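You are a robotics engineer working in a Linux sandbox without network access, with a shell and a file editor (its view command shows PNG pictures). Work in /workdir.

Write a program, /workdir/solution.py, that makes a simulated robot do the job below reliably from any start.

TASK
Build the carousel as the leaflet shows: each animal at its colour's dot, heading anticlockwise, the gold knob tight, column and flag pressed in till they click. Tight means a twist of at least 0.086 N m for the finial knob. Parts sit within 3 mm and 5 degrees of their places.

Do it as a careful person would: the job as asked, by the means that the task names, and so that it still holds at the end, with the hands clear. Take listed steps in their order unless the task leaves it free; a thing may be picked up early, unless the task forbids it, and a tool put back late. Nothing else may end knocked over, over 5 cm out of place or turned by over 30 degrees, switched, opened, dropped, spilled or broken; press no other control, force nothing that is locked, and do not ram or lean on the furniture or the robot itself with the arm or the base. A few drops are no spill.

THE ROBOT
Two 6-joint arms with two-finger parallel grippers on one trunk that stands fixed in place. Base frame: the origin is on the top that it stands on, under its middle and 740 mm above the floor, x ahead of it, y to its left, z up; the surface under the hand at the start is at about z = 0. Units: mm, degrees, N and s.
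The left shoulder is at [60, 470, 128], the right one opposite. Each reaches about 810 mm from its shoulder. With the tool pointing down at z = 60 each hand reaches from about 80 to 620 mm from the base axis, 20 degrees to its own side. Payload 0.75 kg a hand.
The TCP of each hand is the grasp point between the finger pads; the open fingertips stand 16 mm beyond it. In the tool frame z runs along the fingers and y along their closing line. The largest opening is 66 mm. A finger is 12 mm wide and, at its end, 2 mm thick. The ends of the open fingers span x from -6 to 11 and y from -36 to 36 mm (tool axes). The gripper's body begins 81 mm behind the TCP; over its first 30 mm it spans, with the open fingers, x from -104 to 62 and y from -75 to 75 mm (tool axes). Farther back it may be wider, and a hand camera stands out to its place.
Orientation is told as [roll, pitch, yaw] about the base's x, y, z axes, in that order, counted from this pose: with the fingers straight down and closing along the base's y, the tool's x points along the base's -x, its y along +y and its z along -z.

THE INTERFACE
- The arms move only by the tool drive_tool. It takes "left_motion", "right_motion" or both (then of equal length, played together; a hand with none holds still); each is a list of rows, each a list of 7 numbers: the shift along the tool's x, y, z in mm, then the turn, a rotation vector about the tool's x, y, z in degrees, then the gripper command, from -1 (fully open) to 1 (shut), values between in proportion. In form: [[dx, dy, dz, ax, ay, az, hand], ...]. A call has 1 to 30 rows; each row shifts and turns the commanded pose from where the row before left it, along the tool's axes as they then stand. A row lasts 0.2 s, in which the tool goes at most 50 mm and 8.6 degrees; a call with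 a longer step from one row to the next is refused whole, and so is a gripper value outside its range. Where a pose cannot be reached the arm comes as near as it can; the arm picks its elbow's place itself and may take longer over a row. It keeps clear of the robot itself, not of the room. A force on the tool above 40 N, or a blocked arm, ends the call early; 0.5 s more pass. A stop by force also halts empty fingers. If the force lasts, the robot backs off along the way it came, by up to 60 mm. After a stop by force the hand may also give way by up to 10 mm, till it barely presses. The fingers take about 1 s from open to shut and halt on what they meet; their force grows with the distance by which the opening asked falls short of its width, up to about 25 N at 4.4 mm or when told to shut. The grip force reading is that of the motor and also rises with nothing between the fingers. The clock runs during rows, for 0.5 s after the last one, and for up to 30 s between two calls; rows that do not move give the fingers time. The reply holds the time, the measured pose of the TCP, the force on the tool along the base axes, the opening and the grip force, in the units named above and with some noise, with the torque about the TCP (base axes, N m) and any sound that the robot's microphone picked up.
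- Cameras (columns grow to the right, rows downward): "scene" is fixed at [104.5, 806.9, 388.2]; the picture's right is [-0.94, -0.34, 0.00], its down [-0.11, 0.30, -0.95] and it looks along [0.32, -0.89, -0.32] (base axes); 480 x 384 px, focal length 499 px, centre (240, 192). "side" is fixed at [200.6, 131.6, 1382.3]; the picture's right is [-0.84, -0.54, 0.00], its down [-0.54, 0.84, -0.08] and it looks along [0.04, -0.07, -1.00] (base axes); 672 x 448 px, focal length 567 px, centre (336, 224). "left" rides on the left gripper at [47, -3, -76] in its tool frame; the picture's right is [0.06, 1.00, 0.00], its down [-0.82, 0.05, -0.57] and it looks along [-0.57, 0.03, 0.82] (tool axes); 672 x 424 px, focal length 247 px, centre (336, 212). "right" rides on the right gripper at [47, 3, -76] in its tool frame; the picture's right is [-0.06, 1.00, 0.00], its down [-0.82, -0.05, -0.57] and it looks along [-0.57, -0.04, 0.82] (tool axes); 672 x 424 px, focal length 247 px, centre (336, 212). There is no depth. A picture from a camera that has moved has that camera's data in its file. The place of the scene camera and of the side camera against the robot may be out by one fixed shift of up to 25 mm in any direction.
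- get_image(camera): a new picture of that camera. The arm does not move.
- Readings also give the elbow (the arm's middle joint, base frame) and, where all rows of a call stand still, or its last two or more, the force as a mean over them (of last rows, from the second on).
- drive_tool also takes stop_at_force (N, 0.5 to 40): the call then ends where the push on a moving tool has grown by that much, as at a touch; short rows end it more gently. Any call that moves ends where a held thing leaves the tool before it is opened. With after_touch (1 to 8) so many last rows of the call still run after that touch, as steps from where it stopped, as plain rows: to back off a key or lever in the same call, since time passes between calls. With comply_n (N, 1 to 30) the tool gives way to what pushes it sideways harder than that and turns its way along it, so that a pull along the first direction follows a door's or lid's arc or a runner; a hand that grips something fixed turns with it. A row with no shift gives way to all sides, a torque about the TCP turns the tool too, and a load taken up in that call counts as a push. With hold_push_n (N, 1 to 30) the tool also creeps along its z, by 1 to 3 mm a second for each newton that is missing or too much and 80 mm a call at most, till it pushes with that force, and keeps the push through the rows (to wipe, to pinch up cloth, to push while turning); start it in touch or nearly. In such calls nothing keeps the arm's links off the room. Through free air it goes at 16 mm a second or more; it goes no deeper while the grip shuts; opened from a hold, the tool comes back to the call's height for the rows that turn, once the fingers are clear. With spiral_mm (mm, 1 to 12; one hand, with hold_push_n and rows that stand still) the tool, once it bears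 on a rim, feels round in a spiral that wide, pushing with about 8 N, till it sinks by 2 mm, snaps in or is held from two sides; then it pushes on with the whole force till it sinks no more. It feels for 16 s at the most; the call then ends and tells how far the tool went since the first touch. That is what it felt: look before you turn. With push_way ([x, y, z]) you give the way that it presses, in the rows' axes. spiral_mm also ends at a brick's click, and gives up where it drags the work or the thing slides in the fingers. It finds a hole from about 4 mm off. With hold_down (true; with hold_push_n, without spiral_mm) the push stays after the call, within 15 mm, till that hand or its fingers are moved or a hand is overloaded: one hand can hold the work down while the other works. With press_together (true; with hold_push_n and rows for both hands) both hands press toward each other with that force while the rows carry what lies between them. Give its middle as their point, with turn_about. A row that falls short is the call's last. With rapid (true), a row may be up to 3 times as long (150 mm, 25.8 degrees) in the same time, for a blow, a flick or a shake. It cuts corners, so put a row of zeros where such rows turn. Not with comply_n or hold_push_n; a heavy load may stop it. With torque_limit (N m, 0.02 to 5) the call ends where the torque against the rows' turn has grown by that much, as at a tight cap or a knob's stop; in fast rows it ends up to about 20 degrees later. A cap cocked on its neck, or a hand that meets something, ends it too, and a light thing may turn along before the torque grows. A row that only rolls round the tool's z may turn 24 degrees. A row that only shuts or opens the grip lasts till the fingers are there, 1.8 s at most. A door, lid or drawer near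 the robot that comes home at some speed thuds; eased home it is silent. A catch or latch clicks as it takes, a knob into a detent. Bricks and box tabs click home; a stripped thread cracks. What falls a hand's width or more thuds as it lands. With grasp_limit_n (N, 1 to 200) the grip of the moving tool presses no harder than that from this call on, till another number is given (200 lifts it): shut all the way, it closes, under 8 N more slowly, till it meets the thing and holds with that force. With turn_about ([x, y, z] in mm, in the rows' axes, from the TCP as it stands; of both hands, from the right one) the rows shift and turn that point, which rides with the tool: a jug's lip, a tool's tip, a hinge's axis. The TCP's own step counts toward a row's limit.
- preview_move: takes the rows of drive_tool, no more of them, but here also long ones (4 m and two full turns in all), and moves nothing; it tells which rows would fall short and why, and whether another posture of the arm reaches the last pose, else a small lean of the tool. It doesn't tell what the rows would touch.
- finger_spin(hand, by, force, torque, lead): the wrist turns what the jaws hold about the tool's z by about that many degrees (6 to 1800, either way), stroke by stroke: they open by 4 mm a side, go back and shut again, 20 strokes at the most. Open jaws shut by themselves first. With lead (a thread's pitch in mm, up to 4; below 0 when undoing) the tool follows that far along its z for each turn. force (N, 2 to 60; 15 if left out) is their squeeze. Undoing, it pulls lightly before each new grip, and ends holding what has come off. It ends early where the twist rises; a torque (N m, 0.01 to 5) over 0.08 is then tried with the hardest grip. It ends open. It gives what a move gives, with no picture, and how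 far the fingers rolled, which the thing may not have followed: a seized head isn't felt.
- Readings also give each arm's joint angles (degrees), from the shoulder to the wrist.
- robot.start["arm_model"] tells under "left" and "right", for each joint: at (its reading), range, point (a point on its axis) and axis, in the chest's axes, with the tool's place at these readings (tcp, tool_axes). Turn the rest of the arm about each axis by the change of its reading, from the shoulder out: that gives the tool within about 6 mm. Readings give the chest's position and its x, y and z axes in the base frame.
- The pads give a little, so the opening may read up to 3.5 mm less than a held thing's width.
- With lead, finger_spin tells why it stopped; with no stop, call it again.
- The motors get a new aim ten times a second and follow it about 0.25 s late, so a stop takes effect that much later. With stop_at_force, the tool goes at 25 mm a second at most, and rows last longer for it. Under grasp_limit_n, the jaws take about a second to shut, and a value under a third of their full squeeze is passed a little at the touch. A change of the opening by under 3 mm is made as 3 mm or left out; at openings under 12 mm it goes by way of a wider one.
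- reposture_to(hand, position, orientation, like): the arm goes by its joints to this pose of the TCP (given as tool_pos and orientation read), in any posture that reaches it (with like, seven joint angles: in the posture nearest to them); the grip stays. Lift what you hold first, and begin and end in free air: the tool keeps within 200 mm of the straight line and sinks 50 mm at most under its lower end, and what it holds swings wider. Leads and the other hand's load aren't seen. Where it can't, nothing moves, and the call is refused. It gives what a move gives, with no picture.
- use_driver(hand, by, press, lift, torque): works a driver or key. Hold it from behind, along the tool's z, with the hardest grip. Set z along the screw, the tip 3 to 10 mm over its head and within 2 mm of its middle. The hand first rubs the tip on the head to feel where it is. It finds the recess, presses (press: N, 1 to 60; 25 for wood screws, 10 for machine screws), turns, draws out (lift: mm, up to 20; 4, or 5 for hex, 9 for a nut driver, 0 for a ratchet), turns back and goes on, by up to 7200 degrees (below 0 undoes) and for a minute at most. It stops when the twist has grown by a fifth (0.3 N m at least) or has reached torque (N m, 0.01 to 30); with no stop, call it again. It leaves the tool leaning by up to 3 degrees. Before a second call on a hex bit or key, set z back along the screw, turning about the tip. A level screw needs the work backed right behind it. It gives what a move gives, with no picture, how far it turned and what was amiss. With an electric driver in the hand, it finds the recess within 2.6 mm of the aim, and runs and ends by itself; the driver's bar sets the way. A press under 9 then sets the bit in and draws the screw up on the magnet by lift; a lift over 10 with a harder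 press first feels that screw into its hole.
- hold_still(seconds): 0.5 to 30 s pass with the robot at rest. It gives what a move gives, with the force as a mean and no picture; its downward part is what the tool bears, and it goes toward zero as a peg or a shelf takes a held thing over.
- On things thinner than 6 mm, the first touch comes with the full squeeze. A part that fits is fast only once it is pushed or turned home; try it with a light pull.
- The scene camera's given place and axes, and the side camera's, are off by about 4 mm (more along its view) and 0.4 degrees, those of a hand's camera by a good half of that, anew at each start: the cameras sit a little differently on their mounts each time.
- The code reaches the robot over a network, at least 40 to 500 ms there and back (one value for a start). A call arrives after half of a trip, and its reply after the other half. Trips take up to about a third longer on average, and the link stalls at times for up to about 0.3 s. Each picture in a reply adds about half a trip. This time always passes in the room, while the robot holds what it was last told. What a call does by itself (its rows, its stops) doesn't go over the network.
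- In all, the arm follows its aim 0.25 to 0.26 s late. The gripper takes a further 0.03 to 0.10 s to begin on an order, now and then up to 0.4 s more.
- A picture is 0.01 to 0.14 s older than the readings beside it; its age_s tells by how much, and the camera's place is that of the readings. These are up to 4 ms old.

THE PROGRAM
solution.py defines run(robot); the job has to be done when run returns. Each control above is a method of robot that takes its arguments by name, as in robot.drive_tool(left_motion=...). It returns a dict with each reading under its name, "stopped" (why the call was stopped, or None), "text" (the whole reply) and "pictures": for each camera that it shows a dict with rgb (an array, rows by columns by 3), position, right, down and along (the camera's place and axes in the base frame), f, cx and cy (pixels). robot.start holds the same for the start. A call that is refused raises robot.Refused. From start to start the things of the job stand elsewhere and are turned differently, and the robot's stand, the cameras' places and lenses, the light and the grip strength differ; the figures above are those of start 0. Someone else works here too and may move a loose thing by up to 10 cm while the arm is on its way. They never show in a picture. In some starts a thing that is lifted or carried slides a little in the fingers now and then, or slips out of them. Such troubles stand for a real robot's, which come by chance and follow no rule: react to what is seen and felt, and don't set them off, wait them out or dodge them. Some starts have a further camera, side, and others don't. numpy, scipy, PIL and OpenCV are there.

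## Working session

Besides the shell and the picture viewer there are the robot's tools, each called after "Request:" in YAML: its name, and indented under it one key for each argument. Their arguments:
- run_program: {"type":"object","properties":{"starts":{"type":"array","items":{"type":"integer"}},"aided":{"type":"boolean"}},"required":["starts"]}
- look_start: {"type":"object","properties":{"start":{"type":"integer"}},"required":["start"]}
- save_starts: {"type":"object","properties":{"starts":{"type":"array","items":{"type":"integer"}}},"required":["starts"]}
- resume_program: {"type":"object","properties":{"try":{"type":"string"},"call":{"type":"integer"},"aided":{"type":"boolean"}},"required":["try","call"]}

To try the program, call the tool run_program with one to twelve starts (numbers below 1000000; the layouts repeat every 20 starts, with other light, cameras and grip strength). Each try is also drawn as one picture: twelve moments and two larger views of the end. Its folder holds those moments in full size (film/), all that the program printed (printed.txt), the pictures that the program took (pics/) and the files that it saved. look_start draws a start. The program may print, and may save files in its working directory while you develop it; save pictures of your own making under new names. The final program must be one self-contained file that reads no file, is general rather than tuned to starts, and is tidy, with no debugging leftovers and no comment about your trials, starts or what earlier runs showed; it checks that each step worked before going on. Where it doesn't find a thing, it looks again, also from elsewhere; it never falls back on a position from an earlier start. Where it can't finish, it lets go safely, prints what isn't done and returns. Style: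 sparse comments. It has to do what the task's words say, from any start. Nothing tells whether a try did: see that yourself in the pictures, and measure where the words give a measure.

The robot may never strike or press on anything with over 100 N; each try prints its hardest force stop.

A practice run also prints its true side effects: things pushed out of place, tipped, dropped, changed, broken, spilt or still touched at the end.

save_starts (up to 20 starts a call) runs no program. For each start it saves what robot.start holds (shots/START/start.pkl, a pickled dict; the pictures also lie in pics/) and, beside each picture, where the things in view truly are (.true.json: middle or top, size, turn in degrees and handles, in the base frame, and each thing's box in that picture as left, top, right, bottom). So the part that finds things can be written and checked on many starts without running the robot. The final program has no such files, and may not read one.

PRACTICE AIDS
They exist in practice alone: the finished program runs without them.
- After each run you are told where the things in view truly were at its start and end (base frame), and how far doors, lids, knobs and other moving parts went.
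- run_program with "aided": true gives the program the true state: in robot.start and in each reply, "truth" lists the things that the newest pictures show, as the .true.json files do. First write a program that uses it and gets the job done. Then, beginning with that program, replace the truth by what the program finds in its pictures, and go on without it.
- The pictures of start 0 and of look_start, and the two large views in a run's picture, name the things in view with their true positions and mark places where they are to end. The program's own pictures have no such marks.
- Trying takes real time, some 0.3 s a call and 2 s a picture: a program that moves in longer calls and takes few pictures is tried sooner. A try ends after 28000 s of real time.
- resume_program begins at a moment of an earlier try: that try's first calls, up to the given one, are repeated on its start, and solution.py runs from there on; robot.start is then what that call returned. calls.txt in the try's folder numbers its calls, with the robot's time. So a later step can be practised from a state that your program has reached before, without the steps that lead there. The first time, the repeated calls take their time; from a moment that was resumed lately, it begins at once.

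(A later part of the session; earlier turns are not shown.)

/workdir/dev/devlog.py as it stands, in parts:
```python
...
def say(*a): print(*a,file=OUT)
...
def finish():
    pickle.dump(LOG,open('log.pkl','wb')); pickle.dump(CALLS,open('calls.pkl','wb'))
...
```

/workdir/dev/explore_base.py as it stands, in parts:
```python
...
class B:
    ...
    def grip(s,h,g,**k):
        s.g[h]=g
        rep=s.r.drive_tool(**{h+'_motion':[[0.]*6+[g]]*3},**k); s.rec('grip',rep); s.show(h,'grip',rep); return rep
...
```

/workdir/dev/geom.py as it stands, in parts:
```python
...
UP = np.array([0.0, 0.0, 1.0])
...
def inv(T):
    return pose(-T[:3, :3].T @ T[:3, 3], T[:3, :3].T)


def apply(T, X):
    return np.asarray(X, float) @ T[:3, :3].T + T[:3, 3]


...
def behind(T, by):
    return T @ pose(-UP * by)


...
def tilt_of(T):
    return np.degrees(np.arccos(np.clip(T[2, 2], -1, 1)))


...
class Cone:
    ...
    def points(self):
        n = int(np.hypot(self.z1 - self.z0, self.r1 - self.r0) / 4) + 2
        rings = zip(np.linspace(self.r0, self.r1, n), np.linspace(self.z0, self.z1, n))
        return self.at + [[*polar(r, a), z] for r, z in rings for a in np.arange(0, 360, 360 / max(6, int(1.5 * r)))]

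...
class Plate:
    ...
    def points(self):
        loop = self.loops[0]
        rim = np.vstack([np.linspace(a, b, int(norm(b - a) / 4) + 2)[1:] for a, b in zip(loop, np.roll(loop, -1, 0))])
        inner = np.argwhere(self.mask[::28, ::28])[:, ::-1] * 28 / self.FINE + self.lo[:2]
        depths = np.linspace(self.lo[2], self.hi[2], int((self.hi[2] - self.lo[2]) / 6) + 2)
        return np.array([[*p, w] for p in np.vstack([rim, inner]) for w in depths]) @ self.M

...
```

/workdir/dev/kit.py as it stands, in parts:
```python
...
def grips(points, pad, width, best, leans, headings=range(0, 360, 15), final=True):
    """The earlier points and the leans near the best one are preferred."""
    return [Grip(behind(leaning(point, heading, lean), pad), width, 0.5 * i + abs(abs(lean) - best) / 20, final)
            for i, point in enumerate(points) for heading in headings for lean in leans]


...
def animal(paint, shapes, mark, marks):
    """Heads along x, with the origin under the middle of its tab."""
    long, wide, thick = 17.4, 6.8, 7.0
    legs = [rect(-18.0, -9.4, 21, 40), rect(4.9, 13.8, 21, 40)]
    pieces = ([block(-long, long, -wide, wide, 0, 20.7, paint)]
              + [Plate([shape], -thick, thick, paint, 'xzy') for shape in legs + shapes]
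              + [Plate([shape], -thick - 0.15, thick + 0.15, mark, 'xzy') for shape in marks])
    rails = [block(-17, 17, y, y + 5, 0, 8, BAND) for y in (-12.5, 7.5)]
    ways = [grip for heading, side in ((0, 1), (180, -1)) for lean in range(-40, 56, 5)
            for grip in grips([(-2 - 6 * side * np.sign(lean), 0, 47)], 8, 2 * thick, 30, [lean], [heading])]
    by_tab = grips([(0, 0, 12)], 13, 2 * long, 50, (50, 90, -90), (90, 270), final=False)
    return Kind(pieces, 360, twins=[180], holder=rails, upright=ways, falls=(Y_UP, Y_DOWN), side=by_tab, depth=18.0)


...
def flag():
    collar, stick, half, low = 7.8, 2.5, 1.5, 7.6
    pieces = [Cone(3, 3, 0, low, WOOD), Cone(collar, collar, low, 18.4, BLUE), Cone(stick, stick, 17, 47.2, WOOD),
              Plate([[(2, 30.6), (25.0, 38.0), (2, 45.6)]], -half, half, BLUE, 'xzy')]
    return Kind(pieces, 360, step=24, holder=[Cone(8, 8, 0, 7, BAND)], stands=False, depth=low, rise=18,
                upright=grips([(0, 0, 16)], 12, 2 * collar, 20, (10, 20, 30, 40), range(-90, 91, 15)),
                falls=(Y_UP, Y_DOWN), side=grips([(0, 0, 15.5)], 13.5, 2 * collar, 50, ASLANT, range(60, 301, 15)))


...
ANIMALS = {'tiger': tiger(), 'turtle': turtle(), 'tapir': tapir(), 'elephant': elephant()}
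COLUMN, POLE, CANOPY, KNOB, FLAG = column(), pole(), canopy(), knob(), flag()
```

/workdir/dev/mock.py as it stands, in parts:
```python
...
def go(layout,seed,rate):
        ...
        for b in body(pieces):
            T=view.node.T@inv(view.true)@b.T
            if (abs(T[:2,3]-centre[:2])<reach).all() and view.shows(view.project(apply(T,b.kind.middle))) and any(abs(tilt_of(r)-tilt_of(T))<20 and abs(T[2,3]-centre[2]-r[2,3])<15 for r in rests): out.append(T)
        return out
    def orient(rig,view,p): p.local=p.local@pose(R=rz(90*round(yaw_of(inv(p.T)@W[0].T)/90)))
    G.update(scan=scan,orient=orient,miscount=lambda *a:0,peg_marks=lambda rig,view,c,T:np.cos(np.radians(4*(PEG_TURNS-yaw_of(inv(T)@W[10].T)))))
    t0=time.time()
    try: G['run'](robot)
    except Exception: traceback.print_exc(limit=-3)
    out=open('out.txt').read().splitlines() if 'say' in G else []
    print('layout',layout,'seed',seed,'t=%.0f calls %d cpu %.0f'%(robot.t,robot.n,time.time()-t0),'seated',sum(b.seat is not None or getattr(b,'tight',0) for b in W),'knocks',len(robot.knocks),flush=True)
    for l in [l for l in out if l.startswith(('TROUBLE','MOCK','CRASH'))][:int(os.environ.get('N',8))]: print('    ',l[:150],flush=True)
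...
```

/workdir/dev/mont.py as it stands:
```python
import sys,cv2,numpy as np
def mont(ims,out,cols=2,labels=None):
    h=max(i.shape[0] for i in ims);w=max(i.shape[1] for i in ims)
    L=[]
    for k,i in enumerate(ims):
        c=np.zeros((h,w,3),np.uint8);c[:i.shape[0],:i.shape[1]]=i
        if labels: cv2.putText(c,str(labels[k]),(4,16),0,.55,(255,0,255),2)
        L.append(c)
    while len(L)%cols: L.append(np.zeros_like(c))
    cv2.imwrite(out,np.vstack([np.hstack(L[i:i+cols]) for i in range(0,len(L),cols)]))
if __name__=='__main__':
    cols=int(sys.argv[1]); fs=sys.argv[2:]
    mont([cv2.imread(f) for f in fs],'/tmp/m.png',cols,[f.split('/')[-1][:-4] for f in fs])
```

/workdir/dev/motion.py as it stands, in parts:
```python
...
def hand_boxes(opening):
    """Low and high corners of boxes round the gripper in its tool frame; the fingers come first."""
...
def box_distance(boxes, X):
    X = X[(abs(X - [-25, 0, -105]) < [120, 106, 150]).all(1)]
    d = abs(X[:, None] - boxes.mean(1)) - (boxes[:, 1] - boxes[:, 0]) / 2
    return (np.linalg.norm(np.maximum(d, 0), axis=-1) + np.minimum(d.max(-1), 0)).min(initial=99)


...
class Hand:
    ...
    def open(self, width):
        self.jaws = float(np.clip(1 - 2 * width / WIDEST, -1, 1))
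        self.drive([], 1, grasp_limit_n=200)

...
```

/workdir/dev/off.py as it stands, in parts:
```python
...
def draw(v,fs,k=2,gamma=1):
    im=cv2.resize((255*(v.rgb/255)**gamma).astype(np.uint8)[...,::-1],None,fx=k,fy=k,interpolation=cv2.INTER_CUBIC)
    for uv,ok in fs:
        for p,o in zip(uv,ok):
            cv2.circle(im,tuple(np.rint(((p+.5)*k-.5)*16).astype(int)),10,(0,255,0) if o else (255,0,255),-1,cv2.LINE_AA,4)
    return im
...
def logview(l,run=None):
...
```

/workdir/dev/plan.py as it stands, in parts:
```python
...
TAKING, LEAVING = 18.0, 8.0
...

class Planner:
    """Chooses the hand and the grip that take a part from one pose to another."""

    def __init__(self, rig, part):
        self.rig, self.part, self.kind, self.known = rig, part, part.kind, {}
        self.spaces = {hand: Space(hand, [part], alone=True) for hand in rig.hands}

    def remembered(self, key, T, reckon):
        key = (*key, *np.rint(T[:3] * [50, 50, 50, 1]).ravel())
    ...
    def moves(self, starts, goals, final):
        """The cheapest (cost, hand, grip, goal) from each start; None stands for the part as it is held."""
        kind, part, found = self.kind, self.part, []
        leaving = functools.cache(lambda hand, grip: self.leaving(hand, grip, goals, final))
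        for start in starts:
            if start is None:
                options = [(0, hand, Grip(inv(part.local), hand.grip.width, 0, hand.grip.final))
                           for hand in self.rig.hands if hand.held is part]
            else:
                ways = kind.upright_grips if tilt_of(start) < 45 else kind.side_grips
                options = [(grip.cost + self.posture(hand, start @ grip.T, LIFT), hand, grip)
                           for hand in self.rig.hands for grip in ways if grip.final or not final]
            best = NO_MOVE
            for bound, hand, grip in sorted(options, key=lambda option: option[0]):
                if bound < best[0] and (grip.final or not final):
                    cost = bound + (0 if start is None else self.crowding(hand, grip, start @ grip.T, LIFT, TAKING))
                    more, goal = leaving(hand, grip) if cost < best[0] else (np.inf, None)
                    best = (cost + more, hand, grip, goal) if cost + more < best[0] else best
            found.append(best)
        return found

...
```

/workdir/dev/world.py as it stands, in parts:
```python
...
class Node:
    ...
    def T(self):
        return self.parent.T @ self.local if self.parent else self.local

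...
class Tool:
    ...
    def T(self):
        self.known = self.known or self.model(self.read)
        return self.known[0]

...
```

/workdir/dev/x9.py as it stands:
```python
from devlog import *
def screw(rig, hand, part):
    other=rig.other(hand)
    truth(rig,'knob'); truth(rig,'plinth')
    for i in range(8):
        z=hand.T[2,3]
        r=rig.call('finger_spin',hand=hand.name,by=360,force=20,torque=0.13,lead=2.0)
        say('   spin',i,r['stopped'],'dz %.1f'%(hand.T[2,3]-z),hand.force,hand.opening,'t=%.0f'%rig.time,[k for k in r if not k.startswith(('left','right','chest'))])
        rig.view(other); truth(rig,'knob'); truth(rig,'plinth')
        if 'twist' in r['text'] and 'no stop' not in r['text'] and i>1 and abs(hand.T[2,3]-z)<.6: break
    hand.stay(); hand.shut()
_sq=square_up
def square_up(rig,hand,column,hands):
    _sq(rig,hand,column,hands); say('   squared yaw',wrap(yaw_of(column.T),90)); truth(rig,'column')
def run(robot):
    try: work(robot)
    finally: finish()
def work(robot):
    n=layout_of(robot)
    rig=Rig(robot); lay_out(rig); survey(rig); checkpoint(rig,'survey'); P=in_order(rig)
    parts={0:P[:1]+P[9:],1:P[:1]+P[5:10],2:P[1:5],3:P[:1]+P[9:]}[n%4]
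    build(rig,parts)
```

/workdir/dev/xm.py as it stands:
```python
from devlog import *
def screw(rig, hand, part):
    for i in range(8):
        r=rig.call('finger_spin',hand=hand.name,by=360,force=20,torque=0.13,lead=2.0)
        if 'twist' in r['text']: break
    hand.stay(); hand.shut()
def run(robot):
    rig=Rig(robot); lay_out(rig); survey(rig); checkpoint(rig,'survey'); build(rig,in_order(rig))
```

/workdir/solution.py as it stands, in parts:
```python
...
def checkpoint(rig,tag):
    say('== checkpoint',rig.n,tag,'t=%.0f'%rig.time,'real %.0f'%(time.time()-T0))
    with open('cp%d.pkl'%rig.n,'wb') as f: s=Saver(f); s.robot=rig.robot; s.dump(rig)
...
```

```bash
cd /workdir/dev; export OMP_NUM_THREADS=1 OPENBLAS_NUM_THREADS=1; cat > /tmp/sc.py <<'E'
import sys; sys.path.insert(0,'/workdir/dev')
from plan import *
def clear(k,g):
    X=np.vstack([p.points() for p in k.pieces])
    a=min(box_distance(hand_boxes(g.width+LEAVING),apply(inv(behind(g.T,b)),X)) for b in range(0,60,4))
    c=box_distance(hand_boxes(g.width),apply(inv(g.T),X))
    return round(a,1),round(c,1)
for n,k in dict(ANIMALS,column=COLUMN,pole=POLE,canopy=CANOPY,knob=KNOB,flag=FLAG).items():
    for w,gs in(('up',k.upright_grips),('side',k.side_grips)):
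        r=[(clear(k,g),round(np.degrees(np.arctan2(g.T[0,1],-g.T[1,1]))),round(180-tilt_of(g.T))) for g in gs]
        bad=[x for x in r if x[0][0]<2.5 or x[0][1]<-.8]
        print(n,w,len(gs),len(bad),[(float(a),float(b),h,l) for (a,b),h,l in bad][:14 if n!='flag' else 60:1 if len(bad)<15 else 2])
E
python3 /tmp/sc.py
```

```text
tiger up 40 0 []
tiger side 6 0 []
turtle up 40 0 []
turtle side 6 2 [(-3.5, -2.9, -90, 50), (-3.5, -2.9, 90, 50)]
tapir up 40 0 []
tapir side 6 2 [(-2.3, -2.3, -90, 50), (-2.3, -2.3, 90, 50)]
elephant up 40 0 []
elephant side 6 2 [(-3.4, -2.7, -90, 50), (-3.4, -2.7, 90, 50)]
column up 72 7 [(2.4, 0.0, -45, 25), (2.4, 0.0, -30, 25), (2.4, 0.0, -15, 25), (2.4, 0.1, 0, 25), (2.4, 0.0, 15, 25), (2.4, 0.0, 30, 25), (2.4, 0.0, 45, 25)]
column side 16 0 []
pole up 144 0 []
pole side 16 0 []
canopy up 96 24 [(1.8, 0.0, 180, 30), (1.9, 0.0, -150, 30), (1.9, 0.0, -120, 30), (1.8, 0.0, -90, 30), (1.9, 0.0, -60, 30), (1.9, 0.0, -30, 30), (1.8, 0.0, 0, 30)]
canopy side 0 0 []
knob up 120 0 []
knob side 30 0 []
flag up 52 28 [(-5.6, -6.3, 90, 10), (-4.0, -4.6, 90, 30), (-5.2, -6.2, 105, 10), (-2.2, -3.0, 105, 30), (-3.9, -5.1, 120, 10), (0.1, -0.8, 120, 30), (-1.3, -3.0, 135, 10), (-1.3, -3.0, -135, 10), (-3.9, -5.1, -120, 10), (0.1, -0.8, -120, 30), (-5.2, -6.2, -105, 10), (-2.2, -3.0, -105, 30), (-5.6, -6.3, -90, 10), (-4.0, -4.6, -90, 30)]
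flag side 136 44 [(-6.2, -5.7, -120, 45), (-1.2, -1.2, -120, 70), (-3.0, -3.3, -105, 45), (-0.4, -1.1, -90, 45), (-0.4, -1.1, -90, 45), (-3.0, -3.3, -75, 45), (1.1, -0.3, -75, 45), (-4.7, -4.0, -60, 55), (-5.8, -6.7, -45, 45), (-3.3, -3.3, -45, 70), (-2.0, -4.0, -30, 55), (-2.0, -4.0, 30, 45), (-1.0, -4.0, 30, 70), (-5.9, -6.4, 45, 55), (-6.2, -5.7, 60, 45), (-1.2, -1.2, 60, 70), (-0.2, -0.6, 75, 55), (-0.4, -1.1, 90, 45), (-0.4, -1.1, 90, 45), (1.1, -0.3, 105, 45), (-0.2, -0.6, 105, 55), (-4.7, -4.0, 120, 55)]
```

```bash
cd /workdir/dev; export OMP_NUM_THREADS=1 OPENBLAS_NUM_THREADS=1
python3 - <<'E'
s=open('plan.py').read()
s=s.replace('''class Planner:''','''@functools.cache
def clear_grips(kind, upright):
    """The grips that the fingers come to without brushing the part."""
    def clear(grip):
        X, boxes = apply(inv(grip.T), kind.cloud), hand_boxes(grip.width + LEAVING)
        return min(box_distance(boxes, X + UP * back) for back in range(0, 60, 6)) > 1.5

    return [grip for grip in (kind.upright_grips if upright else kind.side_grips) if clear(grip)]


class Planner:''')
s=s.replace("ways = kind.upright_grips if tilt_of(start) < 45 else kind.side_grips","ways = clear_grips(kind, bool(tilt_of(start) < 45))")
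open('plan.py','w').write(s)
s=open('kit.py').read()
s=s.replace("(10, 20, 30, 40), range(-90, 91, 15))","(10, 20, 30, 40))")
s=s.replace("by_tab = grips([(0, 0, 12)], 13, 2 * long, 50, (50, 90, -90)","by_tab = grips([(0, 0, 10.5)], 13, 2 * long, 50, (50, 57, 90, -90)")
open('kit.py','w').write(s)
s=open('x9.py').read()
s=s.replace("    finally: finish()","    except Exception:\n        import traceback; say('CRASH',traceback.format_exc()); print('CRASH')\n    finally: finish()")
open('x9.py','w').write(s)
E
python3 /tmp/sc.py | grep side | head -4;  tail -3 /tmp/ma.txt; python3 build.py geom kin kit world motion sight plan task devlog x9; python3 mock.py 8
```

```text
tiger side 8 0 []
turtle side 8 4 [(-3.5, -2.3, -90, 50), (-1.5, -1.5, -90, 57), (-3.5, -2.3, 90, 50), (-1.5, -1.5, 90, 57)]
tapir side 8 4 [(-1.2, -1.2, -90, 50), (1.5, -0.6, -90, 57), (-1.2, -1.2, 90, 50), (1.5, -0.6, 90, 57)]
elephant side 8 4 [(-2.2, -2.4, -90, 50), (-0.1, -0.6, -90, 57), (-2.2, -2.4, 90, 50), (-0.1, -0.6, 90, 57)]
layout 9 seed 0 t=1017 calls 632 cpu 73 seated 12 knocks 2
     MOCK KNOCK left knob -5.3 call 584
     MOCK KNOCK left knob -5.3 call 587
layout 8 seed 0 t=480 calls 264 cpu 42 seated 4 knocks 2
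     MOCK KNOCK left knob -5.4 call 216
     MOCK KNOCK left knob -5.4 call 219
```

Request:
run_program:
  starts: [0,1,2,3]
  aided: true

```text
start 0: the program ran to its end; ended at 648 s after 313 calls; force stops 0; side effects: none; picture: runs/015_start0/film.png
truly, at the start (base frame, mm): carousel plinth middle [298.0, 32.0, 20.0], turned 169.0 degrees; wooden elephant middle [254.0, 356.0, 37.0], turned -92.0 degrees; wooden tiger middle [249.0, 250.0, 37.0], turned -92.0 degrees; wooden turtle middle [319.0, 355.0, 33.0], turned -92.0 degrees; wooden tapir middle [314.0, 244.0, 36.0], turned -92.0 degrees; striped pole middle [405.0, 383.0, 63.0], turned 178.0 degrees; striped pole middle [403.0, 327.0, 63.0], turned 178.0 degrees; striped pole middle [400.0, 271.0, 63.0], turned 178.0 degrees; striped pole middle [398.0, 215.0, 63.0], turned 178.0 degrees; carousel canopy middle [354.0, -298.0, 24.0], turned -177.0 degrees; centre column middle [251.0, -185.0, 82.0], turned -97.0 degrees; finial knob middle [223.0, -262.0, 16.0], turned 173.0 degrees; pennant flag middle [224.0, -347.0, 28.0], turned -97.0 degrees; carousel parts tray middle [332.0, 302.0, 13.0], turned -92.0 degrees; carousel parts tray middle [323.0, -274.0, 10.0], turned -97.0 degrees; carousel leaflet middle [595.0, 15.0, 133.0], turned -91.0 degrees
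truly, at the end (base frame, mm): carousel plinth middle [286.0, 26.0, 20.0], turned 153.0 degrees; wooden elephant middle [254.0, 356.0, 37.0], turned -92.0 degrees; wooden tiger middle [249.0, 250.0, 37.0], turned -92.0 degrees; wooden turtle middle [319.0, 355.0, 33.0], turned -92.0 degrees; wooden tapir middle [314.0, 244.0, 36.0], turned -92.0 degrees; striped pole middle [405.0, 383.0, 63.0], turned 178.0 degrees; striped pole middle [403.0, 327.0, 63.0], turned 178.0 degrees; striped pole middle [400.0, 271.0, 63.0], turned 178.0 degrees; striped pole middle [398.0, 215.0, 63.0], turned 178.0 degrees; carousel canopy middle [286.0, 26.0, 145.0], turned 154.0 degrees; centre column middle [286.0, 26.0, 100.0], turned -115.0 degrees; finial knob middle [286.0, 26.0, 177.0], turned -179.0 degrees; pennant flag middle [290.0, 34.0, 206.0], turned 63.0 degrees; carousel parts tray middle [332.0, 302.0, 13.0], turned -92.0 degrees; carousel leaflet middle [595.0, 15.0, 133.0], turned -91.0 degrees; carousel parts tray middle [322.0, -274.0, 10.0], turned -97.0 degrees

start 1: the program ran to its end; ended at 518 s after 399 calls; force stops 0; side effects: none; picture: runs/015_start1/film.png
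truly, at the start (base frame, mm): carousel plinth middle [322.0, 47.0, 20.0], turned -22.0 degrees; wooden elephant middle [242.0, 361.0, 37.0], turned -90.0 degrees; wooden tiger middle [242.0, 255.0, 37.0], turned -90.0 degrees; wooden turtle middle [307.0, 362.0, 33.0], turned -90.0 degrees; wooden tapir middle [307.0, 251.0, 36.0], turned -90.0 degrees; striped pole middle [392.0, 394.0, 63.0], turned 180.0 degrees; striped pole middle [392.0, 338.0, 63.0], turned 180.0 degrees; striped pole middle [392.0, 282.0, 63.0], turned 180.0 degrees; striped pole middle [392.0, 226.0, 63.0], turned 180.0 degrees; carousel canopy middle [347.0, -281.0, 24.0], turned -177.0 degrees; centre column middle [244.0, -167.0, 82.0], turned -97.0 degrees; finial knob middle [216.0, -245.0, 16.0], turned 173.0 degrees; pennant flag middle [216.0, -329.0, 28.0], turned -97.0 degrees; carousel parts tray middle [322.0, 310.0, 13.0], turned -90.0 degrees; carousel parts tray middle [316.0, -257.0, 10.0], turned -97.0 degrees; carousel leaflet middle [588.0, 42.0, 133.0], turned -93.0 degrees
truly, at the end (base frame, mm): carousel plinth middle [322.0, 46.0, 20.0], turned -22.0 degrees; wooden elephant middle [242.0, 361.0, 37.0], turned -90.0 degrees; wooden tiger middle [242.0, 255.0, 37.0], turned -90.0 degrees; wooden turtle middle [307.0, 362.0, 33.0], turned -90.0 degrees; wooden tapir middle [307.0, 251.0, 36.0], turned -90.0 degrees; striped pole middle [350.0, -23.0, 81.0], turned -152.0 degrees; striped pole middle [391.0, 75.0, 81.0], turned 111.0 degrees; striped pole middle [252.0, 17.0, 81.0], turned 161.0 degrees; striped pole middle [293.0, 115.0, 81.0], turned 162.0 degrees; carousel canopy middle [322.0, 45.0, 145.0], turned -113.0 degrees; centre column middle [322.0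, 46.0, 100.0], turned -113.0 degrees; finial knob middle [216.0, -245.0, 16.0], turned 173.0 degrees; pennant flag middle [216.0, -329.0, 28.0], turned -97.0 degrees; carousel parts tray middle [322.0, 310.0, 13.0], turned -90.0 degrees; carousel leaflet middle [588.0, 42.0, 133.0], turned -93.0 degrees; carousel parts tray middle [316.0, -257.0, 10.0], turned -97.0 degrees

start 2: the program ran to its end; ended at 755 s after 453 calls; force stops 0; side effects: mgr tapir is still touched; picture: runs/015_start2/film.png
truly, at the start (base frame, mm): carousel plinth middle [363.0, 27.0, 20.0], turned -28.0 degrees; wooden elephant middle [242.0, 361.0, 37.0], turned -90.0 degrees; wooden tiger middle [242.0, 255.0, 37.0], turned -90.0 degrees; wooden turtle middle [307.0, 362.0, 33.0], turned -90.0 degrees; wooden tapir middle [307.0, 251.0, 36.0], turned -90.0 degrees; striped pole middle [392.0, 394.0, 63.0], turned 180.0 degrees; striped pole middle [392.0, 338.0, 63.0], turned 180.0 degrees; striped pole middle [392.0, 282.0, 63.0], turned 180.0 degrees; striped pole middle [392.0, 226.0, 63.0], turned 180.0 degrees; carousel canopy middle [353.0, -288.0, 24.0], turned -176.0 degrees; centre column middle [249.0, -176.0, 82.0], turned -96.0 degrees; finial knob middle [222.0, -253.0, 16.0], turned 174.0 degrees; pennant flag middle [223.0, -338.0, 28.0], turned -96.0 degrees; carousel parts tray middle [322.0, 310.0, 13.0], turned -90.0 degrees; carousel parts tray middle [322.0, -264.0, 10.0], turned -96.0 degrees; carousel leaflet middle [597.0, 30.0, 133.0], turned -90.0 degrees
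truly, at the end (base frame, mm): carousel plinth middle [364.0, 26.0, 20.0], turned -28.0 degrees; wooden elephant middle [342.0, -24.0, 55.0], turned -28.0 degrees; wooden tiger middle [412.0, 0.0, 55.0], turned 63.0 degrees; wooden turtle middle [387.0, 76.0, 51.0], turned 152.0 degrees; wooden tapir middle [308.0, 22.0, 89.0], turned -121.0 degrees; striped pole middle [392.0, 394.0, 63.0], turned 180.0 degrees; striped pole middle [392.0, 338.0, 63.0], turned 180.0 degrees; striped pole middle [392.0, 282.0, 63.0], turned 180.0 degrees; striped pole middle [392.0, 226.0, 63.0], turned 180.0 degrees; carousel canopy middle [353.0, -288.0, 24.0], turned -176.0 degrees; centre column middle [249.0, -176.0, 82.0], turned -96.0 degrees; finial knob middle [222.0, -253.0, 16.0], turned 174.0 degrees; pennant flag middle [223.0, -338.0, 28.0], turned -96.0 degrees; carousel leaflet middle [597.0, 30.0, 133.0], turned -90.0 degrees; carousel parts tray middle [322.0, -264.0, 10.0], turned -96.0 degrees; carousel parts tray middle [322.0, 310.0, 13.0], turned -90.0 degrees

start 3: the program ran to its end; ended at 1817 s after 614 calls; force stops 0; side effects: none; picture: runs/015_start3/film.png
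truly, at the start (base frame, mm): carousel plinth middle [346.0, 40.0, 20.0], turned 75.0 degrees; wooden elephant middle [242.0, 361.0, 37.0], turned -90.0 degrees; wooden tiger middle [242.0, 255.0, 37.0], turned -90.0 degrees; wooden turtle middle [307.0, 363.0, 33.0], turned -90.0 degrees; wooden tapir middle [307.0, 251.0, 36.0], turned -90.0 degrees; striped pole middle [392.0, 394.0, 63.0], turned -180.0 degrees; striped pole middle [392.0, 338.0, 63.0], turned -180.0 degrees; striped pole middle [392.0, 282.0, 63.0], turned -180.0 degrees; striped pole middle [392.0, 226.0, 63.0], turned -180.0 degrees; carousel canopy middle [353.0, -273.0, 24.0], turned -165.0 degrees; centre column middle [230.0, -183.0, 82.0], turned -85.0 degrees; finial knob middle [218.0, -264.0, 16.0], turned -175.0 degrees; pennant flag middle [235.0, -347.0, 28.0], turned -85.0 degrees; carousel parts tray middle [318.0, -256.0, 10.0], turned -85.0 degrees; carousel parts tray middle [322.0, 310.0, 13.0], turned -90.0 degrees; carousel leaflet middle [589.0, 70.0, 133.0], turned -89.0 degrees
truly, at the end (base frame, mm): carousel plinth middle [371.0, 4.0, 20.0], turned 78.0 degrees; wooden elephant middle [242.0, 361.0, 37.0], turned -90.0 degrees; wooden tiger middle [242.0, 255.0, 37.0], turned -90.0 degrees; wooden turtle middle [307.0, 363.0, 33.0], turned -90.0 degrees; wooden tapir middle [307.0, 251.0, 36.0], turned -90.0 degrees; striped pole middle [392.0, 394.0, 63.0], turned -180.0 degrees; striped pole middle [392.0, 338.0, 63.0], turned -180.0 degrees; striped pole middle [392.0, 282.0, 63.0], turned -180.0 degrees; striped pole middle [392.0, 226.0, 63.0], turned -180.0 degrees; carousel canopy middle [371.0, 4.0, 145.0], turned 50.0 degrees; centre column middle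 [371.0, 4.0, 100.0], turned -102.0 degrees; finial knob middle [371.0, 4.0, 181.0], turned -175.0 degrees; pennant flag middle [235.0, -347.0, 28.0], turned -85.0 degrees; carousel parts tray middle [318.0, -256.0, 10.0], turned -85.0 degrees; carousel leaflet middle [589.0, 70.0, 133.0], turned -89.0 degrees; carousel parts tray middle [322.0, 310.0, 13.0], turned -90.0 degrees
```

```bash
cd /workdir
cat > dev/brief.sh <<'E'
sed -n '/checkpoint.*survey/,$p' /workdir/runs/$1/out.txt | grep -v "see #.* True\|^   \. \|^   p \|misfit\|checkpoint\|opening\|miss \|vantage\|votes" | sed "s/the force on the tool changed.*//; s/stopped in row//; s/the commanded pose is now the measured one/CMD=/" | cut -c1-${2:-170}
E
sh dev/brief.sh 015_start0 330
```

```text
plan column right fetch True [297.88  31.82  22.11] lean 15 t=95
plan column right held True [297.96  31.81  22.1 ] lean 15 t=115
   peg 0 -9.0 [1.1 0.6 0.5 0.7 1.1 1.2 1.6 1.2 1.7 2.  2.1 3.2 3.4 3.  2.2 2.  2.3 2.4 2.5 2.4 2.2 1.8 1.5 1.5 1.6 2.1 2.3 2.3 2.2 2. ]
   peg -18 -8.0 [2.  1.6 1.7 2.3 3.  3.4 3.9 3.5 3.9 3.7 3.7 4.8 5.9 5.4 3.8 3.2 3.3 3.7 3.8 3.5 3.2 2.7 2.5 2.5 2.5 2.6 2.9 2.8 2.8 2.6]
   peg 18 -10.0 [2.3 2.6 3.1 4.  4.5 4.8 6.2 6.1 6.8 6.2 6.7 8.5 8.9 7.8 6.1 5.5 5.9 6.4 6.3 5.9 5.1 3.8 2.8 2.9 2.9 3.1 3.4 3.3 3.1 2.9]
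   squared yaw 27.08076412590512
   TRUE centre column [296.0, 34.0, 143.0] yaw -65.0 tilt 0 [65.0, 221.0] {}
plan column right held True [298.05  31.53  22.03] lean 15 t=133
     see #61 l column False 116 0.44 [0. 0. 0.] [0. 0. 0.] chi -1
   #100 ['heard: snap']
   P  -2.9 [-0.2 -1.5 20.6]
plan canopy right fetch True [298.16  31.15 125.6 ] lean 20 t=203
plan canopy right held True [298.2   30.79 125.61] lean 20 t=230
   P  -0.4 [-1.7 -2.6  7.8]
     see #169 l column False 33 0.33 [0. 0. 0.] [0. 0. 0.] chi -1
     see #174 l column False 45 0.31 [0. 0. 0.] [0. 0. 0.] chi -1
plan knob right fetch True [298.04  29.56 165.16] lean 6 t=300
plan knob right held False [130. -60.   0.] lean 4 t=324
plan knob left fetch True [298.2   29.51 165.15] lean 3 t=354
plan knob left held True [298.18  29.68 165.11] lean 3 t=381
     see #221 r column False 44 0.41 [0. 0. 0.] [0. 0. 0.] chi -1
     see #224 r column False 37 0.27 [0. 0. 0.] [0. 0. 0.] chi -1
   TRUE finial knob [297.0, 31.0, 183.0] yaw -156.0 tilt 0 [171.0, 195.0] {}
   TRUE carousel plinth [297.0, 31.0, 20.0] yaw 169.0 tilt 0 [0.0, 40.0] {}
   #232 ['fingers rolled: 360.0', 'strokes: 7']
   spin 0 None dz -2.0 [ 0.7 -0.2 -0.2] 44.3 t=457 ['stopped', 'text', 'time', 'fingers rolled', 'strokes', 'truth', 'pictures']
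   TRUE finial knob [297.0, 31.0, 181.0] yaw -171.0 tilt 0 [169.0, 193.0] {}
   TRUE carousel plinth [297.0, 31.0, 20.0] yaw 169.0 tilt 0 [0.0, 40.0] {}
   #234 ['fingers rolled: 360.0', 'strokes: 3']
   spin 1 None dz -1.0 [-0.9  3.5 -2.1] 43.2 t=487 ['stopped', 'text', 'time', 'fingers rolled', 'strokes', 'truth', 'pictures']
   TRUE finial knob [298.0, 32.0, 179.0] yaw 179.0 tilt 0 [167.0, 191.0] {}
   TRUE carousel plinth [298.0, 32.0, 20.0] yaw 169.0 tilt 0 [0.0, 40.0] {}
   #236 ['fingers rolled: 312.0', 'strokes: 4', 'stopped: the twist at the wrist rose to the torque asked for']
   spin 2 the twist at the wrist rose to the torque asked for dz -1.5 [ 0.7 -2.1  1.4] 42.3 t=526 ['stopped', 'text', 'time', 'fingers rolled', 'strokes', 'truth', 'pictures']
   TRUE finial knob [296.0, 31.0, 177.0] yaw -179.0 tilt 0 [165.0, 189.0] {}
   TRUE carousel plinth [296.0, 31.0, 20.0] yaw 154.0 tilt 0 [0.0, 40.0] {}
   #238 ['fingers rolled: 0.0', 'strokes: 2', 'stopped: the twist at the wrist rose to the torque asked for']
   spin 3 the twist at the wrist rose to the torque asked for dz 0.0 [ 1.8 -2.1  1. ] 42.3 t=540 ['stopped', 'text', 'time', 'fingers rolled', 'strokes', 'truth', 'pictures']
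   TRUE finial knob [296.0, 32.0, 177.0] yaw -179.0 tilt 0 [165.0, 189.0] {}
   TRUE carousel plinth [296.0, 32.0, 20.0] yaw 154.0 tilt 0 [0.0, 40.0] {}
     see #242 r plinth False 82 0.16 [0. 0. 0.] [0. 0. 0.] chi -1
     see #242 r column False 41 0.2 [0. 0. 0.] [0. 0. 0.] chi -1
     see #243 l knob False 47 0.23 [0. 0. 0.] [0. 0. 0.] chi -1
plan flag right fetch True [289.63  28.01 181.1 ] lean 20 t=550
plan flag right held True [289.59  27.87 181.11] lean 18 t=578
   BLOCKED
   #307 ['heard: snap']
   P  -0.5 [-4.1 -8.7  9.6]
```

```bash
cd /workdir; sh dev/brief.sh 015_start3 130 | grep -v "see #.*column False\|   peg" | head -90
```

```text
plan column right fetch True [347.24  40.14  22.1 ] lean 15 t=87
plan column right held True [347.5   40.19  22.09] lean 15 t=101
   squared yaw 25.0182066968527
   TRUE centre column [346.0, 43.0, 141.0] yaw -69.0 tilt 0 [63.0, 218.0] {}
plan column right held True [347.84  40.3   22.09] lean 15 t=115
   BLOCKED
   #111 ['heard: snap']
   P  -0.5 [-4.2 -7.7 17.4]
plan canopy right fetch True [348.01  41.1  125.71] lean 30 t=183
     see #121 r canopy False 572 0.06 [0. 0. 0.] [0. 0. 0.] chi -1
TROUBLE the canopy is not where it was
     spot #124 canopy True [ 333.83 -254.16   24.21] yaw 14 tilt 0 [(447, 0.92), (446, 0.36), (438, 0.14), (399, 0.06), (389, 0.05
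plan canopy right fetch True [347.72  40.4  125.72] lean 20 t=206
plan canopy right held True [347.73  40.37 125.74] lean 20 t=223
   P  -0.2 [6.1 9.9 6.4]
plan knob right fetch False [160.   0.   0.] lean 0 t=269
plan knob right held False [160.   0.   0.] lean 1 t=298
plan knob left fetch True [347.39  39.83 165.31] lean 3 t=321
plan knob left held True [347.65  39.88 165.35] lean 3 t=342
   TRUE finial knob [346.0, 40.0, 183.0] yaw -104.0 tilt 0 [171.0, 195.0] {}
   TRUE carousel plinth [346.0, 40.0, 20.0] yaw 75.0 tilt 0 [0.0, 40.0] {}
   #238 ['fingers rolled: 226.0', 'strokes: 4', 'stopped: the grip shut on nothing']
   spin 0 the grip shut on nothing dz -6.9 [ 1.2 -1.9 -2.4] 28.2 t=440 ['stopped', 'text', 'time', 'fingers rolled', 'strokes', 't
   TRUE finial knob [345.0, 40.0, 182.0] yaw 45.0 tilt 0 [170.0, 194.0] {}
   TRUE carousel plinth [345.0, 39.0, 20.0] yaw 74.0 tilt 0 [0.0, 40.0] {}
   #240 ['fingers rolled: 0.0', 'strokes: 0', 'stopped: the jaws are shut, and hold nothing']
   spin 1 the jaws are shut, and hold nothing dz -0.0 [ 1.5 -1.3 -2.5] 28.2 t=442 ['stopped', 'text', 'time', 'fingers rolled', 's
   TRUE finial knob [343.0, 40.0, 182.0] yaw 49.0 tilt 0 [170.0, 194.0] {}
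   TRUE carousel plinth [343.0, 40.0, 20.0] yaw 73.0 tilt 0 [0.0, 40.0] {}
   #242 ['fingers rolled: 324.0', 'strokes: 3']
   spin 2 None dz -12.7 [ 2.2 -2.6  2. ] 65.6 t=508 ['stopped', 'text', 'time', 'fingers rolled', 'strokes', 'truth', 'pictures']
   TRUE finial knob [346.0, 37.0, 181.0] yaw -83.0 tilt 0 [169.0, 193.0] {}
   TRUE carousel plinth [346.0, 37.0, 20.0] yaw 73.0 tilt 0 [0.0, 40.0] {}
   #244 ['fingers rolled: 97.0', 'strokes: 4']
   spin 3 None dz 8.9 [0.1 0.4 1.1] 65.6 t=575 ['stopped', 'text', 'time', 'fingers rolled', 'strokes', 'truth', 'pictures']
   TRUE finial knob [346.0, 37.0, 181.0] yaw -166.0 tilt 0 [169.0, 193.0] {}
   TRUE carousel plinth [346.0, 37.0, 20.0] yaw 73.0 tilt 0 [0.0, 40.0] {}
   #246 ['fingers rolled: 38.0', 'strokes: 3']
   spin 4 None dz 3.0 [ 0.7 -0.3  0.4] 66.0 t=641 ['stopped', 'text', 'time', 'fingers rolled', 'strokes', 'truth', 'pictures']
   TRUE finial knob [346.0, 37.0, 181.0] yaw -166.0 tilt 0 [169.0, 193.0] {}
   TRUE carousel plinth [346.0, 37.0, 20.0] yaw 73.0 tilt 0 [0.0, 40.0] {}
   #248 ['fingers rolled: 0.0', 'strokes: 0', 'stopped: the grip shut on nothing']
   spin 5 the grip shut on nothing dz 0.3 [-0.3 -0.2  0.3] 28.6 t=659 ['stopped', 'text', 'time', 'fingers rolled', 'strokes', 'tr
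   TRUE finial knob [346.0, 37.0, 181.0] yaw 178.0 tilt 0 [169.0, 193.0] {}
   TRUE carousel plinth [346.0, 36.0, 20.0] yaw 73.0 tilt 0 [0.0, 40.0] {}
   #250 ['fingers rolled: 0.0', 'strokes: 0', 'stopped: the jaws are shut, and hold nothing']
   spin 6 the jaws are shut, and hold nothing dz -0.0 [-4.4  5.8 -6.7] 28.4 t=661 ['stopped', 'text', 'time', 'fingers rolled', 's
   TRUE finial knob [346.0, 37.0, 181.0] yaw 178.0 tilt 0 [169.0, 193.0] {}
   TRUE carousel plinth [346.0, 36.0, 20.0] yaw 73.0 tilt 0 [0.0, 40.0] {}
   #252 ['fingers rolled: 0.0', 'strokes: 0', 'stopped: the jaws are shut, and hold nothing']
   spin 7 the jaws are shut, and hold nothing dz 0.1 [-3.9  5.6 -4.8] 28.4 t=664 ['stopped', 'text', 'time', 'fingers rolled', 'st
   TRUE finial knob [346.0, 36.0, 181.0] yaw 178.0 tilt 0 [169.0, 193.0] {}
   TRUE carousel plinth [346.0, 36.0, 20.0] yaw 73.0 tilt 0 [0.0, 40.0] {}
     see #257 l canopy False 469 0.28 [0. 0. 0.] [0. 0. 0.] chi -1
     see #262 l canopy False 514 0.28 [0. 0. 0.] [0. 0. 0.] chi -1
TROUBLE the knob does not sit in its place
     spot #266 knob False [348.51  37.6  179.72] yaw -70 tilt 1 [(10, 0.0), (50, 0.16), (49, 0.14), (60, 0.17), (60, 0.15), (4, 0.
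     spot #268 knob False [348.51  37.6  179.72] yaw -70 tilt 1 [(55, 0.22), (57, 0.16), (59, 0.12), (57, 0.12), (36, 0.17), (55, 
     spot #270 knob False [348.51  37.6  179.72] yaw -70 tilt 1 [(0, 0.0), (2, 0.0), (5, 0.0), (36, 0.28), (41, 0.15), (7, 0.0), (
     spot #272 knob False [348.51  37.6  179.72] yaw -70 tilt 1 [(0, 0.0), (22, 0.45), (0, 0.0), (57, 0.19), (0, 0.0), (28, 0.11),
     spot #274 knob False [348.51  37.6  179.72] yaw -70 tilt 1 [(36, 0.28), (0, 0.0), (37, 0.27), (11, 0.0), (57, 0.09), (41, 0.1
     spot #276 knob False [348.51  37.6  179.72] yaw -70 tilt 1 [(59, 0.14), (59, 0.19), (62, 0.15), (62, 0.08), (9, 0.0), (47, 0.
     spot #278 knob False [348.51  37.6  179.72] yaw -70 tilt 1 [(3, 0.0), (0, 0.0), (49, 0.2), (46, 0.11), (60, 0.17), (0, 0.0), 
     spot #280 knob False [348.51  37.6  179.72] yaw -70 tilt 1 [(59, 0.14), (55, 0.22), (59, 0.1), (53, 0.13), (55, 0.13), (46, 0
     spot #282 knob False [348.51  37.6  179.72] yaw -70 tilt 1 [(8, 0.0), (36, 0.39), (3, 0.0), (0, 0.0), (11, 0.0), (32, 0.12), 
     spot #284 knob False [348.51  37.6  179.72] yaw -70 tilt 1 [(20, 0.55), (0, 0.0), (57, 0.09), (4, 0.0), (10, 0.0), (24, 0.0),
     spot #286 knob False [348.51  37.6  179.72] yaw -70 tilt 1 [(34, 0.26), (0, 0.0), (31, 0.26), (4, 0.0), (44, 0.09), (56, 0.11
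     spot #288 knob False [348.51  37.6  179.72] yaw -70 tilt 1 [(58, 0.12), (60, 0.23), (61, 0.08), (9, 0.0), (66, 0.06), (47, 0.
     spot #290 knob False [348.51  37.6  179.72] yaw -70 tilt 1 [(7, 0.0), (0, 0.0), (11, 0.0), (48, 0.1), (9, 0.0), (54, 0.06), (
     spot #292 knob False [348.51  37.6  179.72] yaw -70 tilt 1 [(8, 0.0), (57, 0.19), (1, 0.0), (50, 0.26), (56, 0.2), (35, 0.2),
     spot #294 knob False [348.51  37.6  179.72] yaw -70 tilt 1 [(0, 0.0), (3, 0.0), (5, 0.0), (5, 0.0), (49, 0.18), (10, 0.0), (7
     spot #296 knob False [348.51  37.6  179.72] yaw -70 tilt 1 [(7, 0.0), (1, 0.0), (10, 0.0), (4, 0.0), (6, 0.0), (0, 0.0), (5, 
     spot #298 knob False [348.51  37.6  179.72] yaw -70 tilt 1 [(10, 0.0), (7, 0.0), (11, 0.0), (10, 0.0), (47, 0.13), (32, 0.12)
     spot #300 knob False [348.51  37.6  179.72] yaw -70 tilt 1 [(59, 0.22), (44, 0.25), (59, 0.12), (5, 0.0), (58, 0.07), (7, 0.0
     spot #302 knob True [393.09  80.52  57.36] yaw -83 tilt 85 [(7, 0.0), (46, 0.17), (7, 0.0), (5, 0.0), (11, 0.0), (52, 0.21), 
     see #310 l knob False 46 0.26 [0. 0. 0.] [0. 0. 0.] chi -1
     spot #310 knob False [393.06  80.53  57.34] yaw -83 tilt 85 [(50, 0.36), (49, 0.39), (45, 0.2), (9, 0.0), (53, 0.08), (39, 0.
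     spot #312 knob False [393.06  80.53  57.34] yaw -83 tilt 85 [(2, 0.0), (4, 0.0), (5, 0.0), (5, 0.0), (39, 0.33), (23, 0.09), 
     spot #314 knob False [393.06  80.53  57.34] yaw -83 tilt 85 [(1, 0.0), (37, 0.03), (5, 0.0), (52, 0.1), (11, 0.0), (48, 0.1),
     spot #316 knob False [393.06  80.53  57.34] yaw -83 tilt 85 [(5, 0.0), (11, 0.0), (49, 0.1), (51, 0.14), (48, 0.12), (0, 0.0)
     spot #318 knob False [393.06  80.53  57.34] yaw -83 tilt 85 [(6, 0.0), (41, 0.05), (60, 0.18), (51, 0.12), (51, 0.14), (63, 0
     see #320 l flag False 37 0.35 [0. 0. 0.] [0. 0. 0.] chi -1
     spot #320 knob False [393.06  80.53  57.34] yaw -83 tilt 85 [(10, 0.0), (48, 0.17), (5, 0.0), (25, 0.36), (0, 0.0), (41, 0.1)
     spot #322 knob False [393.06  80.53  57.34] yaw -83 tilt 85 [(0, 0.0), (7, 0.0), (42, 0.17), (0, 0.0), (48, 0.15), (60, 0.08)
     spot #324 knob True [438.44  67.37  57.58] yaw 79 tilt 89 [(52, 0.42), (1, 0.0), (24, 0.17), (50, 0.14), (28, 0.07), (10, 0.0
     see #331 r plinth False 33 0.18 [0. 0. 0.] [0. 0. 0.] chi -1
     see #331 r knob False 60 0.3 [0. 0. 0.] [0. 0. 0.] chi -1
     spot #331 knob False [438.47  67.35  57.59] yaw 79 tilt 89 [(44, 0.14), (20, 0.0), (25, 0.48), (27, 0.33), (26, 0.42), (13, 0
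     spot #333 knob True [ 232.   -181.94   18.01] yaw 0 tilt 9 [(50, 0.36), (66, 0.53), (3, 0.0), (37, 0.49), (41, 0.2), (47, 0.2
     see #335 r plinth False 162 0.1 [0. 0. 0.] [0. 0. 0.] chi -1
```

```bash
cd /workdir; sh dev/brief.sh 015_start1 130 | head -50; echo ----; sh dev/brief.sh 015_start2 130 | head -40
```

```text
plan column right fetch True [325.03  43.38  22.1 ] lean 15 t=85
plan column right held True [324.89  43.25  22.09] lean 15 t=100
   peg 0 -15.0 [0.3 0.6 1.  1.3 1.6 2.1 2.6 2.9 2.5 3.4 3.8 3.4 2.1 2.1 2.6 2.8 2.9 2.6 2.4 2.4 2.1 1.8 1.6 1.3 1.1 0.7 0.6 0.5 0.
   peg -18 -13.0 [2.4 2.4 2.4 2.4 2.5 3.  3.9 4.5 4.8 5.4 6.3 6.5 5.  4.2 4.3 4.5 4.7 4.5 4.2 4.3 3.9 3.4 2.9 2.8 2.3 2.  1.9 2.2 
   peg 18 -13.0 [4.4 4.6 4.5 4.5 5.2 5.8 6.5 6.7 7.1 8.3 8.8 9.8 7.  6.2 6.3 6.4 6.3 5.7 5.1 4.8 4.3 3.6 3.1 3.1 2.9 2.7 2.4 2.7 3
   squared yaw 27.73373033836046
   TRUE centre column [323.0, 45.0, 144.0] yaw -65.0 tilt 0 [67.0, 222.0] {}
plan column right held True [325.16  43.41  22.11] lean 15 t=114
   #89 ['heard: snap']
   P  -0.4 [0.7 2.5 9.4]
plan pole left fetch True [353.04 -25.86  21.74] lean 20 t=161
plan pole left held True [353.17 -25.76  21.74] lean 21 t=182
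   P   0.5 [ 1.8 -2.9  8.9]
plan pole left fetch True [394.1   72.62  21.87] lean 20 t=218
plan pole left held True [394.12  72.65  21.87] lean 18 t=240
   P   0.9 [-0.5  0.   9.1]
plan pole left fetch True [255.43  15.9   21.23] lean 20 t=290
plan pole left held True [255.47  15.92  21.24] lean 20 t=313
   P   0.9 [-0.6 -1.6 11.5]
plan pole left fetch True [296.48 114.09  21.66] lean 20 t=351
plan pole left held True [296.5  114.08  21.65] lean 22 t=372
   BLOCKED
   P   1.0 [0.8 2.1 7.1]
plan canopy right fetch True [324.47  44.52 125.58] lean 20 t=436
     see #335 r canopy False 600 0.05 [0. 0. 0.] [0. 0. 0.] chi -1
TROUBLE the canopy is not where it was
     spot #338 canopy True [ 337.61 -254.96   24.18] yaw 2 tilt 0 [(446, 0.92), (446, 0.68), (394, 0.17), (475, 0.13), (350, 0.1),
plan canopy right fetch True [324.48  44.36 125.57] lean 20 t=456
plan canopy right held True [324.38  44.24 125.58] lean 20 t=469
   P  -0.1 [3.1 7.3 8.2]
     see #393 l column False 32 0.22 [0. 0. 0.] [0. 0. 0.] chi -1
     see #398 l column False 46 0.28 [0. 0. 0.] [0. 0. 0.] chi -1
----
plan tiger left fetch True [414.56  -3.72  21.74] lean 30 t=95
plan tiger left held True [414.76  -3.93  21.7 ] lean 30 t=116
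   BLOCKED
   P  -0.5 [-0.4  2.3 11.3]
plan elephant left fetch True [339.37 -25.52  21.62] lean 10 t=198
plan elephant left held True [339.5  -25.32  21.57] lean 10 t=228
   P   1.3 [-0.5 -1.6  8.3]
plan turtle left fetch True [391.83  71.45  21.48] lean 30 t=293
plan turtle left held True [391.91  71.43  21.47] lean 38 t=317
   BLOCKED
   P   1.1 [-3.4  0.8  9.1]
plan tapir left fetch True [317.41  49.46  21.49] lean 0 t=391
plan tapir left held True [317.4   49.47  21.5 ] lean 1 t=417
     see #260 r tapir False 46 0.22 [0. 0. 0.] [0. 0. 0.] chi -1
     see #263 r tapir False 50 0.24 [0. 0. 0.] [0. 0. 0.] chi -1
     see #269 r tapir False 51 0.35 [0. 0. 0.] [0. 0. 0.] chi -1
TROUBLE the tapir is not held as it seemed
plan tapir left held True [317.37  49.38  21.52] lean 6 t=445
     see #286 l tapir False 123 0.52 [0. 0. 0.] [0. 0. 0.] chi -1
TROUBLE the tapir is not held as it seemed
plan tapir left held True [317.25  49.27  21.56] lean 17 t=496
     see #309 l tapir False 127 0.51 [0. 0. 0.] [0. 0. 0.] chi -1
     see #309 l tapir False 114 0.43 [0. 0. 0.] [0. 0. 0.] chi -1
TROUBLE the tapir is not held as it seemed
plan tapir left held True [317.39  48.98  21.55] lean 17 t=521
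     see #312 l tapir False 134 0.14 [0. 0. 0.] [0. 0. 0.] chi -1
     see #316 l tapir False 56 0.55 [0. 0. 0.] [0. 0. 0.] chi -1
     see #319 l tapir False 86 0.3 [0. 0. 0.] [0. 0. 0.] chi -1
   P  13.7 [1.  1.6 7.6]
     see #346 l tapir False 84 0.24 [0. 0. 0.] [0. 0. 0.] chi -1
TROUBLE the tapir does not go home
plan tapir left held True [317.42  48.91  21.55] lean 19 t=569
     see #350 l tapir False 73 0.37 [0. 0. 0.] [0. 0. 0.] chi -1
     see #353 r tapir False 72 0.26 [0. 0. 0.] [0. 0. 0.] chi -1
     see #356 r tapir False 107 0.21 [0. 0. 0.] [0. 0. 0.] chi -1
   P   9.8 [0.8 1.1 6.1]
TROUBLE the tapir does not go home
plan tapir left held True [317.45  49.11  21.56] lean 1 t=612
     see #399 r tapir False 55 0.31 [0. 0. 0.] [0. 0. 0.] chi -1
   BLOCKED
```

```bash
cd /workdir/dev; export OMP_NUM_THREADS=1 OPENBLAS_NUM_THREADS=1; grep -n -B32 "TRUE finial" ../runs/015_start3/out.txt | head -34 | cut -c1-130; python3 - <<'E'
from off import *
ims=[];lab=[]
for run,ns in(('../runs/015_start3',(239,241,243,245)),('../runs/015_start0',(233,235,237,239))):
    L={l['n']:l for l in pickle.load(open(run+'/log.pkl','rb'))}
    for n in ns:
        v=logview(L[n],run); ims.append(draw(v,[],1,.6)[60:400,166:506][::-1,::-1].copy()); lab.append(str(n))
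mont(ims,'/tmp/m.png',4,lab)
E
```

```text
235-   .  -1.6 r  0.2 t -0.1 F 6.6
236-     see #206 r knob True 122 0.59 [ 0.75 -0.2  -0.54] [ 2.87 -0.48  0.01] chi 1
237-plan knob left fetch True [347.39  39.83 165.31] lean 3 t=321
238-     see #210 l knob True 116 0.6 [ 0.3   0.3  -0.92] [-1.98  0.14  0.25] chi 18
239-     see #212 l knob True 129 0.63 [-0.14 -0.16 -0.16] [-0.67  0.52  0.06] chi 13
240-   miss [-0.18 -0.66  0.63]
241-   opening 28.8
242-     see #218 l knob True 71 0.79 [-0.42  0.6   0.37] [ 0.23  0.15 -0.02] chi 1
243-plan knob left held True [347.65  39.88 165.35] lean 3 t=342
244-     see #220 l knob True 71 0.76 [ 0.    0.19 -0.05] [ 1.34 -0.36 -0.07] chi 2
245-   vantage 4 (-30, 18, 205, 14, array([ 8., 93.]))
246-     see #223 r plinth True 62 0.76 [-0.11 -0.01  0.01] [0.01 0.01 0.01] chi 2
247-     see #223 r column False 39 0.44 [0. 0. 0.] [0. 0. 0.] chi -1
248-     see #224 l knob True 72 0.79 [-0.   -0.02 -0.22] [ 0.32  0.24 -0.02] chi 2
249-   misfit [-0.42 -3.22 15.8 ] [0.31 0.66 0.  ]
250-     see #226 r plinth True 61 0.7 [ 0.    0.01 -0.  ] [0.   0.   0.02] chi 1
251-     see #227 l knob True 70 0.84 [0.01 0.04 0.1 ] [-0.04 -0.12  0.03] chi 2
252-   misfit [ 0.12 -1.53 15.86] [-0.01 -0.   -0.  ]
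253-== checkpoint 227 hover knob t=356 real 455
254-   .   3.9 r -1.3 t  0.8 F 3.0
255-   .   2.6 r -0.7 t  0.0 F 2.7
256-   .   1.3 r  0.1 t -0.1 F 2.9
257-   .   0.8 r -0.1 t -0.0 F 3.3
258-   .  -1.5 r -0.0 t -0.2 F 3.3
259-   .  -2.4 r  0.2 t -0.1 F 2.4
260-   .  -2.4 r  0.2 t -0.1 F 2.4
261-   .  -4.7 r  0.4 t -0.3 F 3.0
262-   .  -5.4 r  0.2 t -0.6 F 3.4
263-   .  -6.9 r  0.5 t -0.6 F 4.5
264-   .  -6.8 r  0.4 t -0.6 F 4.4
265-   .  -6.9 r  0.4 t -0.6 F 6.0
266-== checkpoint 237 in knob t=365 real 467
267:   TRUE finial knob [346.0, 40.0, 183.0] yaw -104.0 tilt 0 [171.0, 195.0] {}
268-   TRUE carousel plinth [346.0, 40.0, 20.0] yaw 75.0 tilt 0 [0.0, 40.0] {}
```

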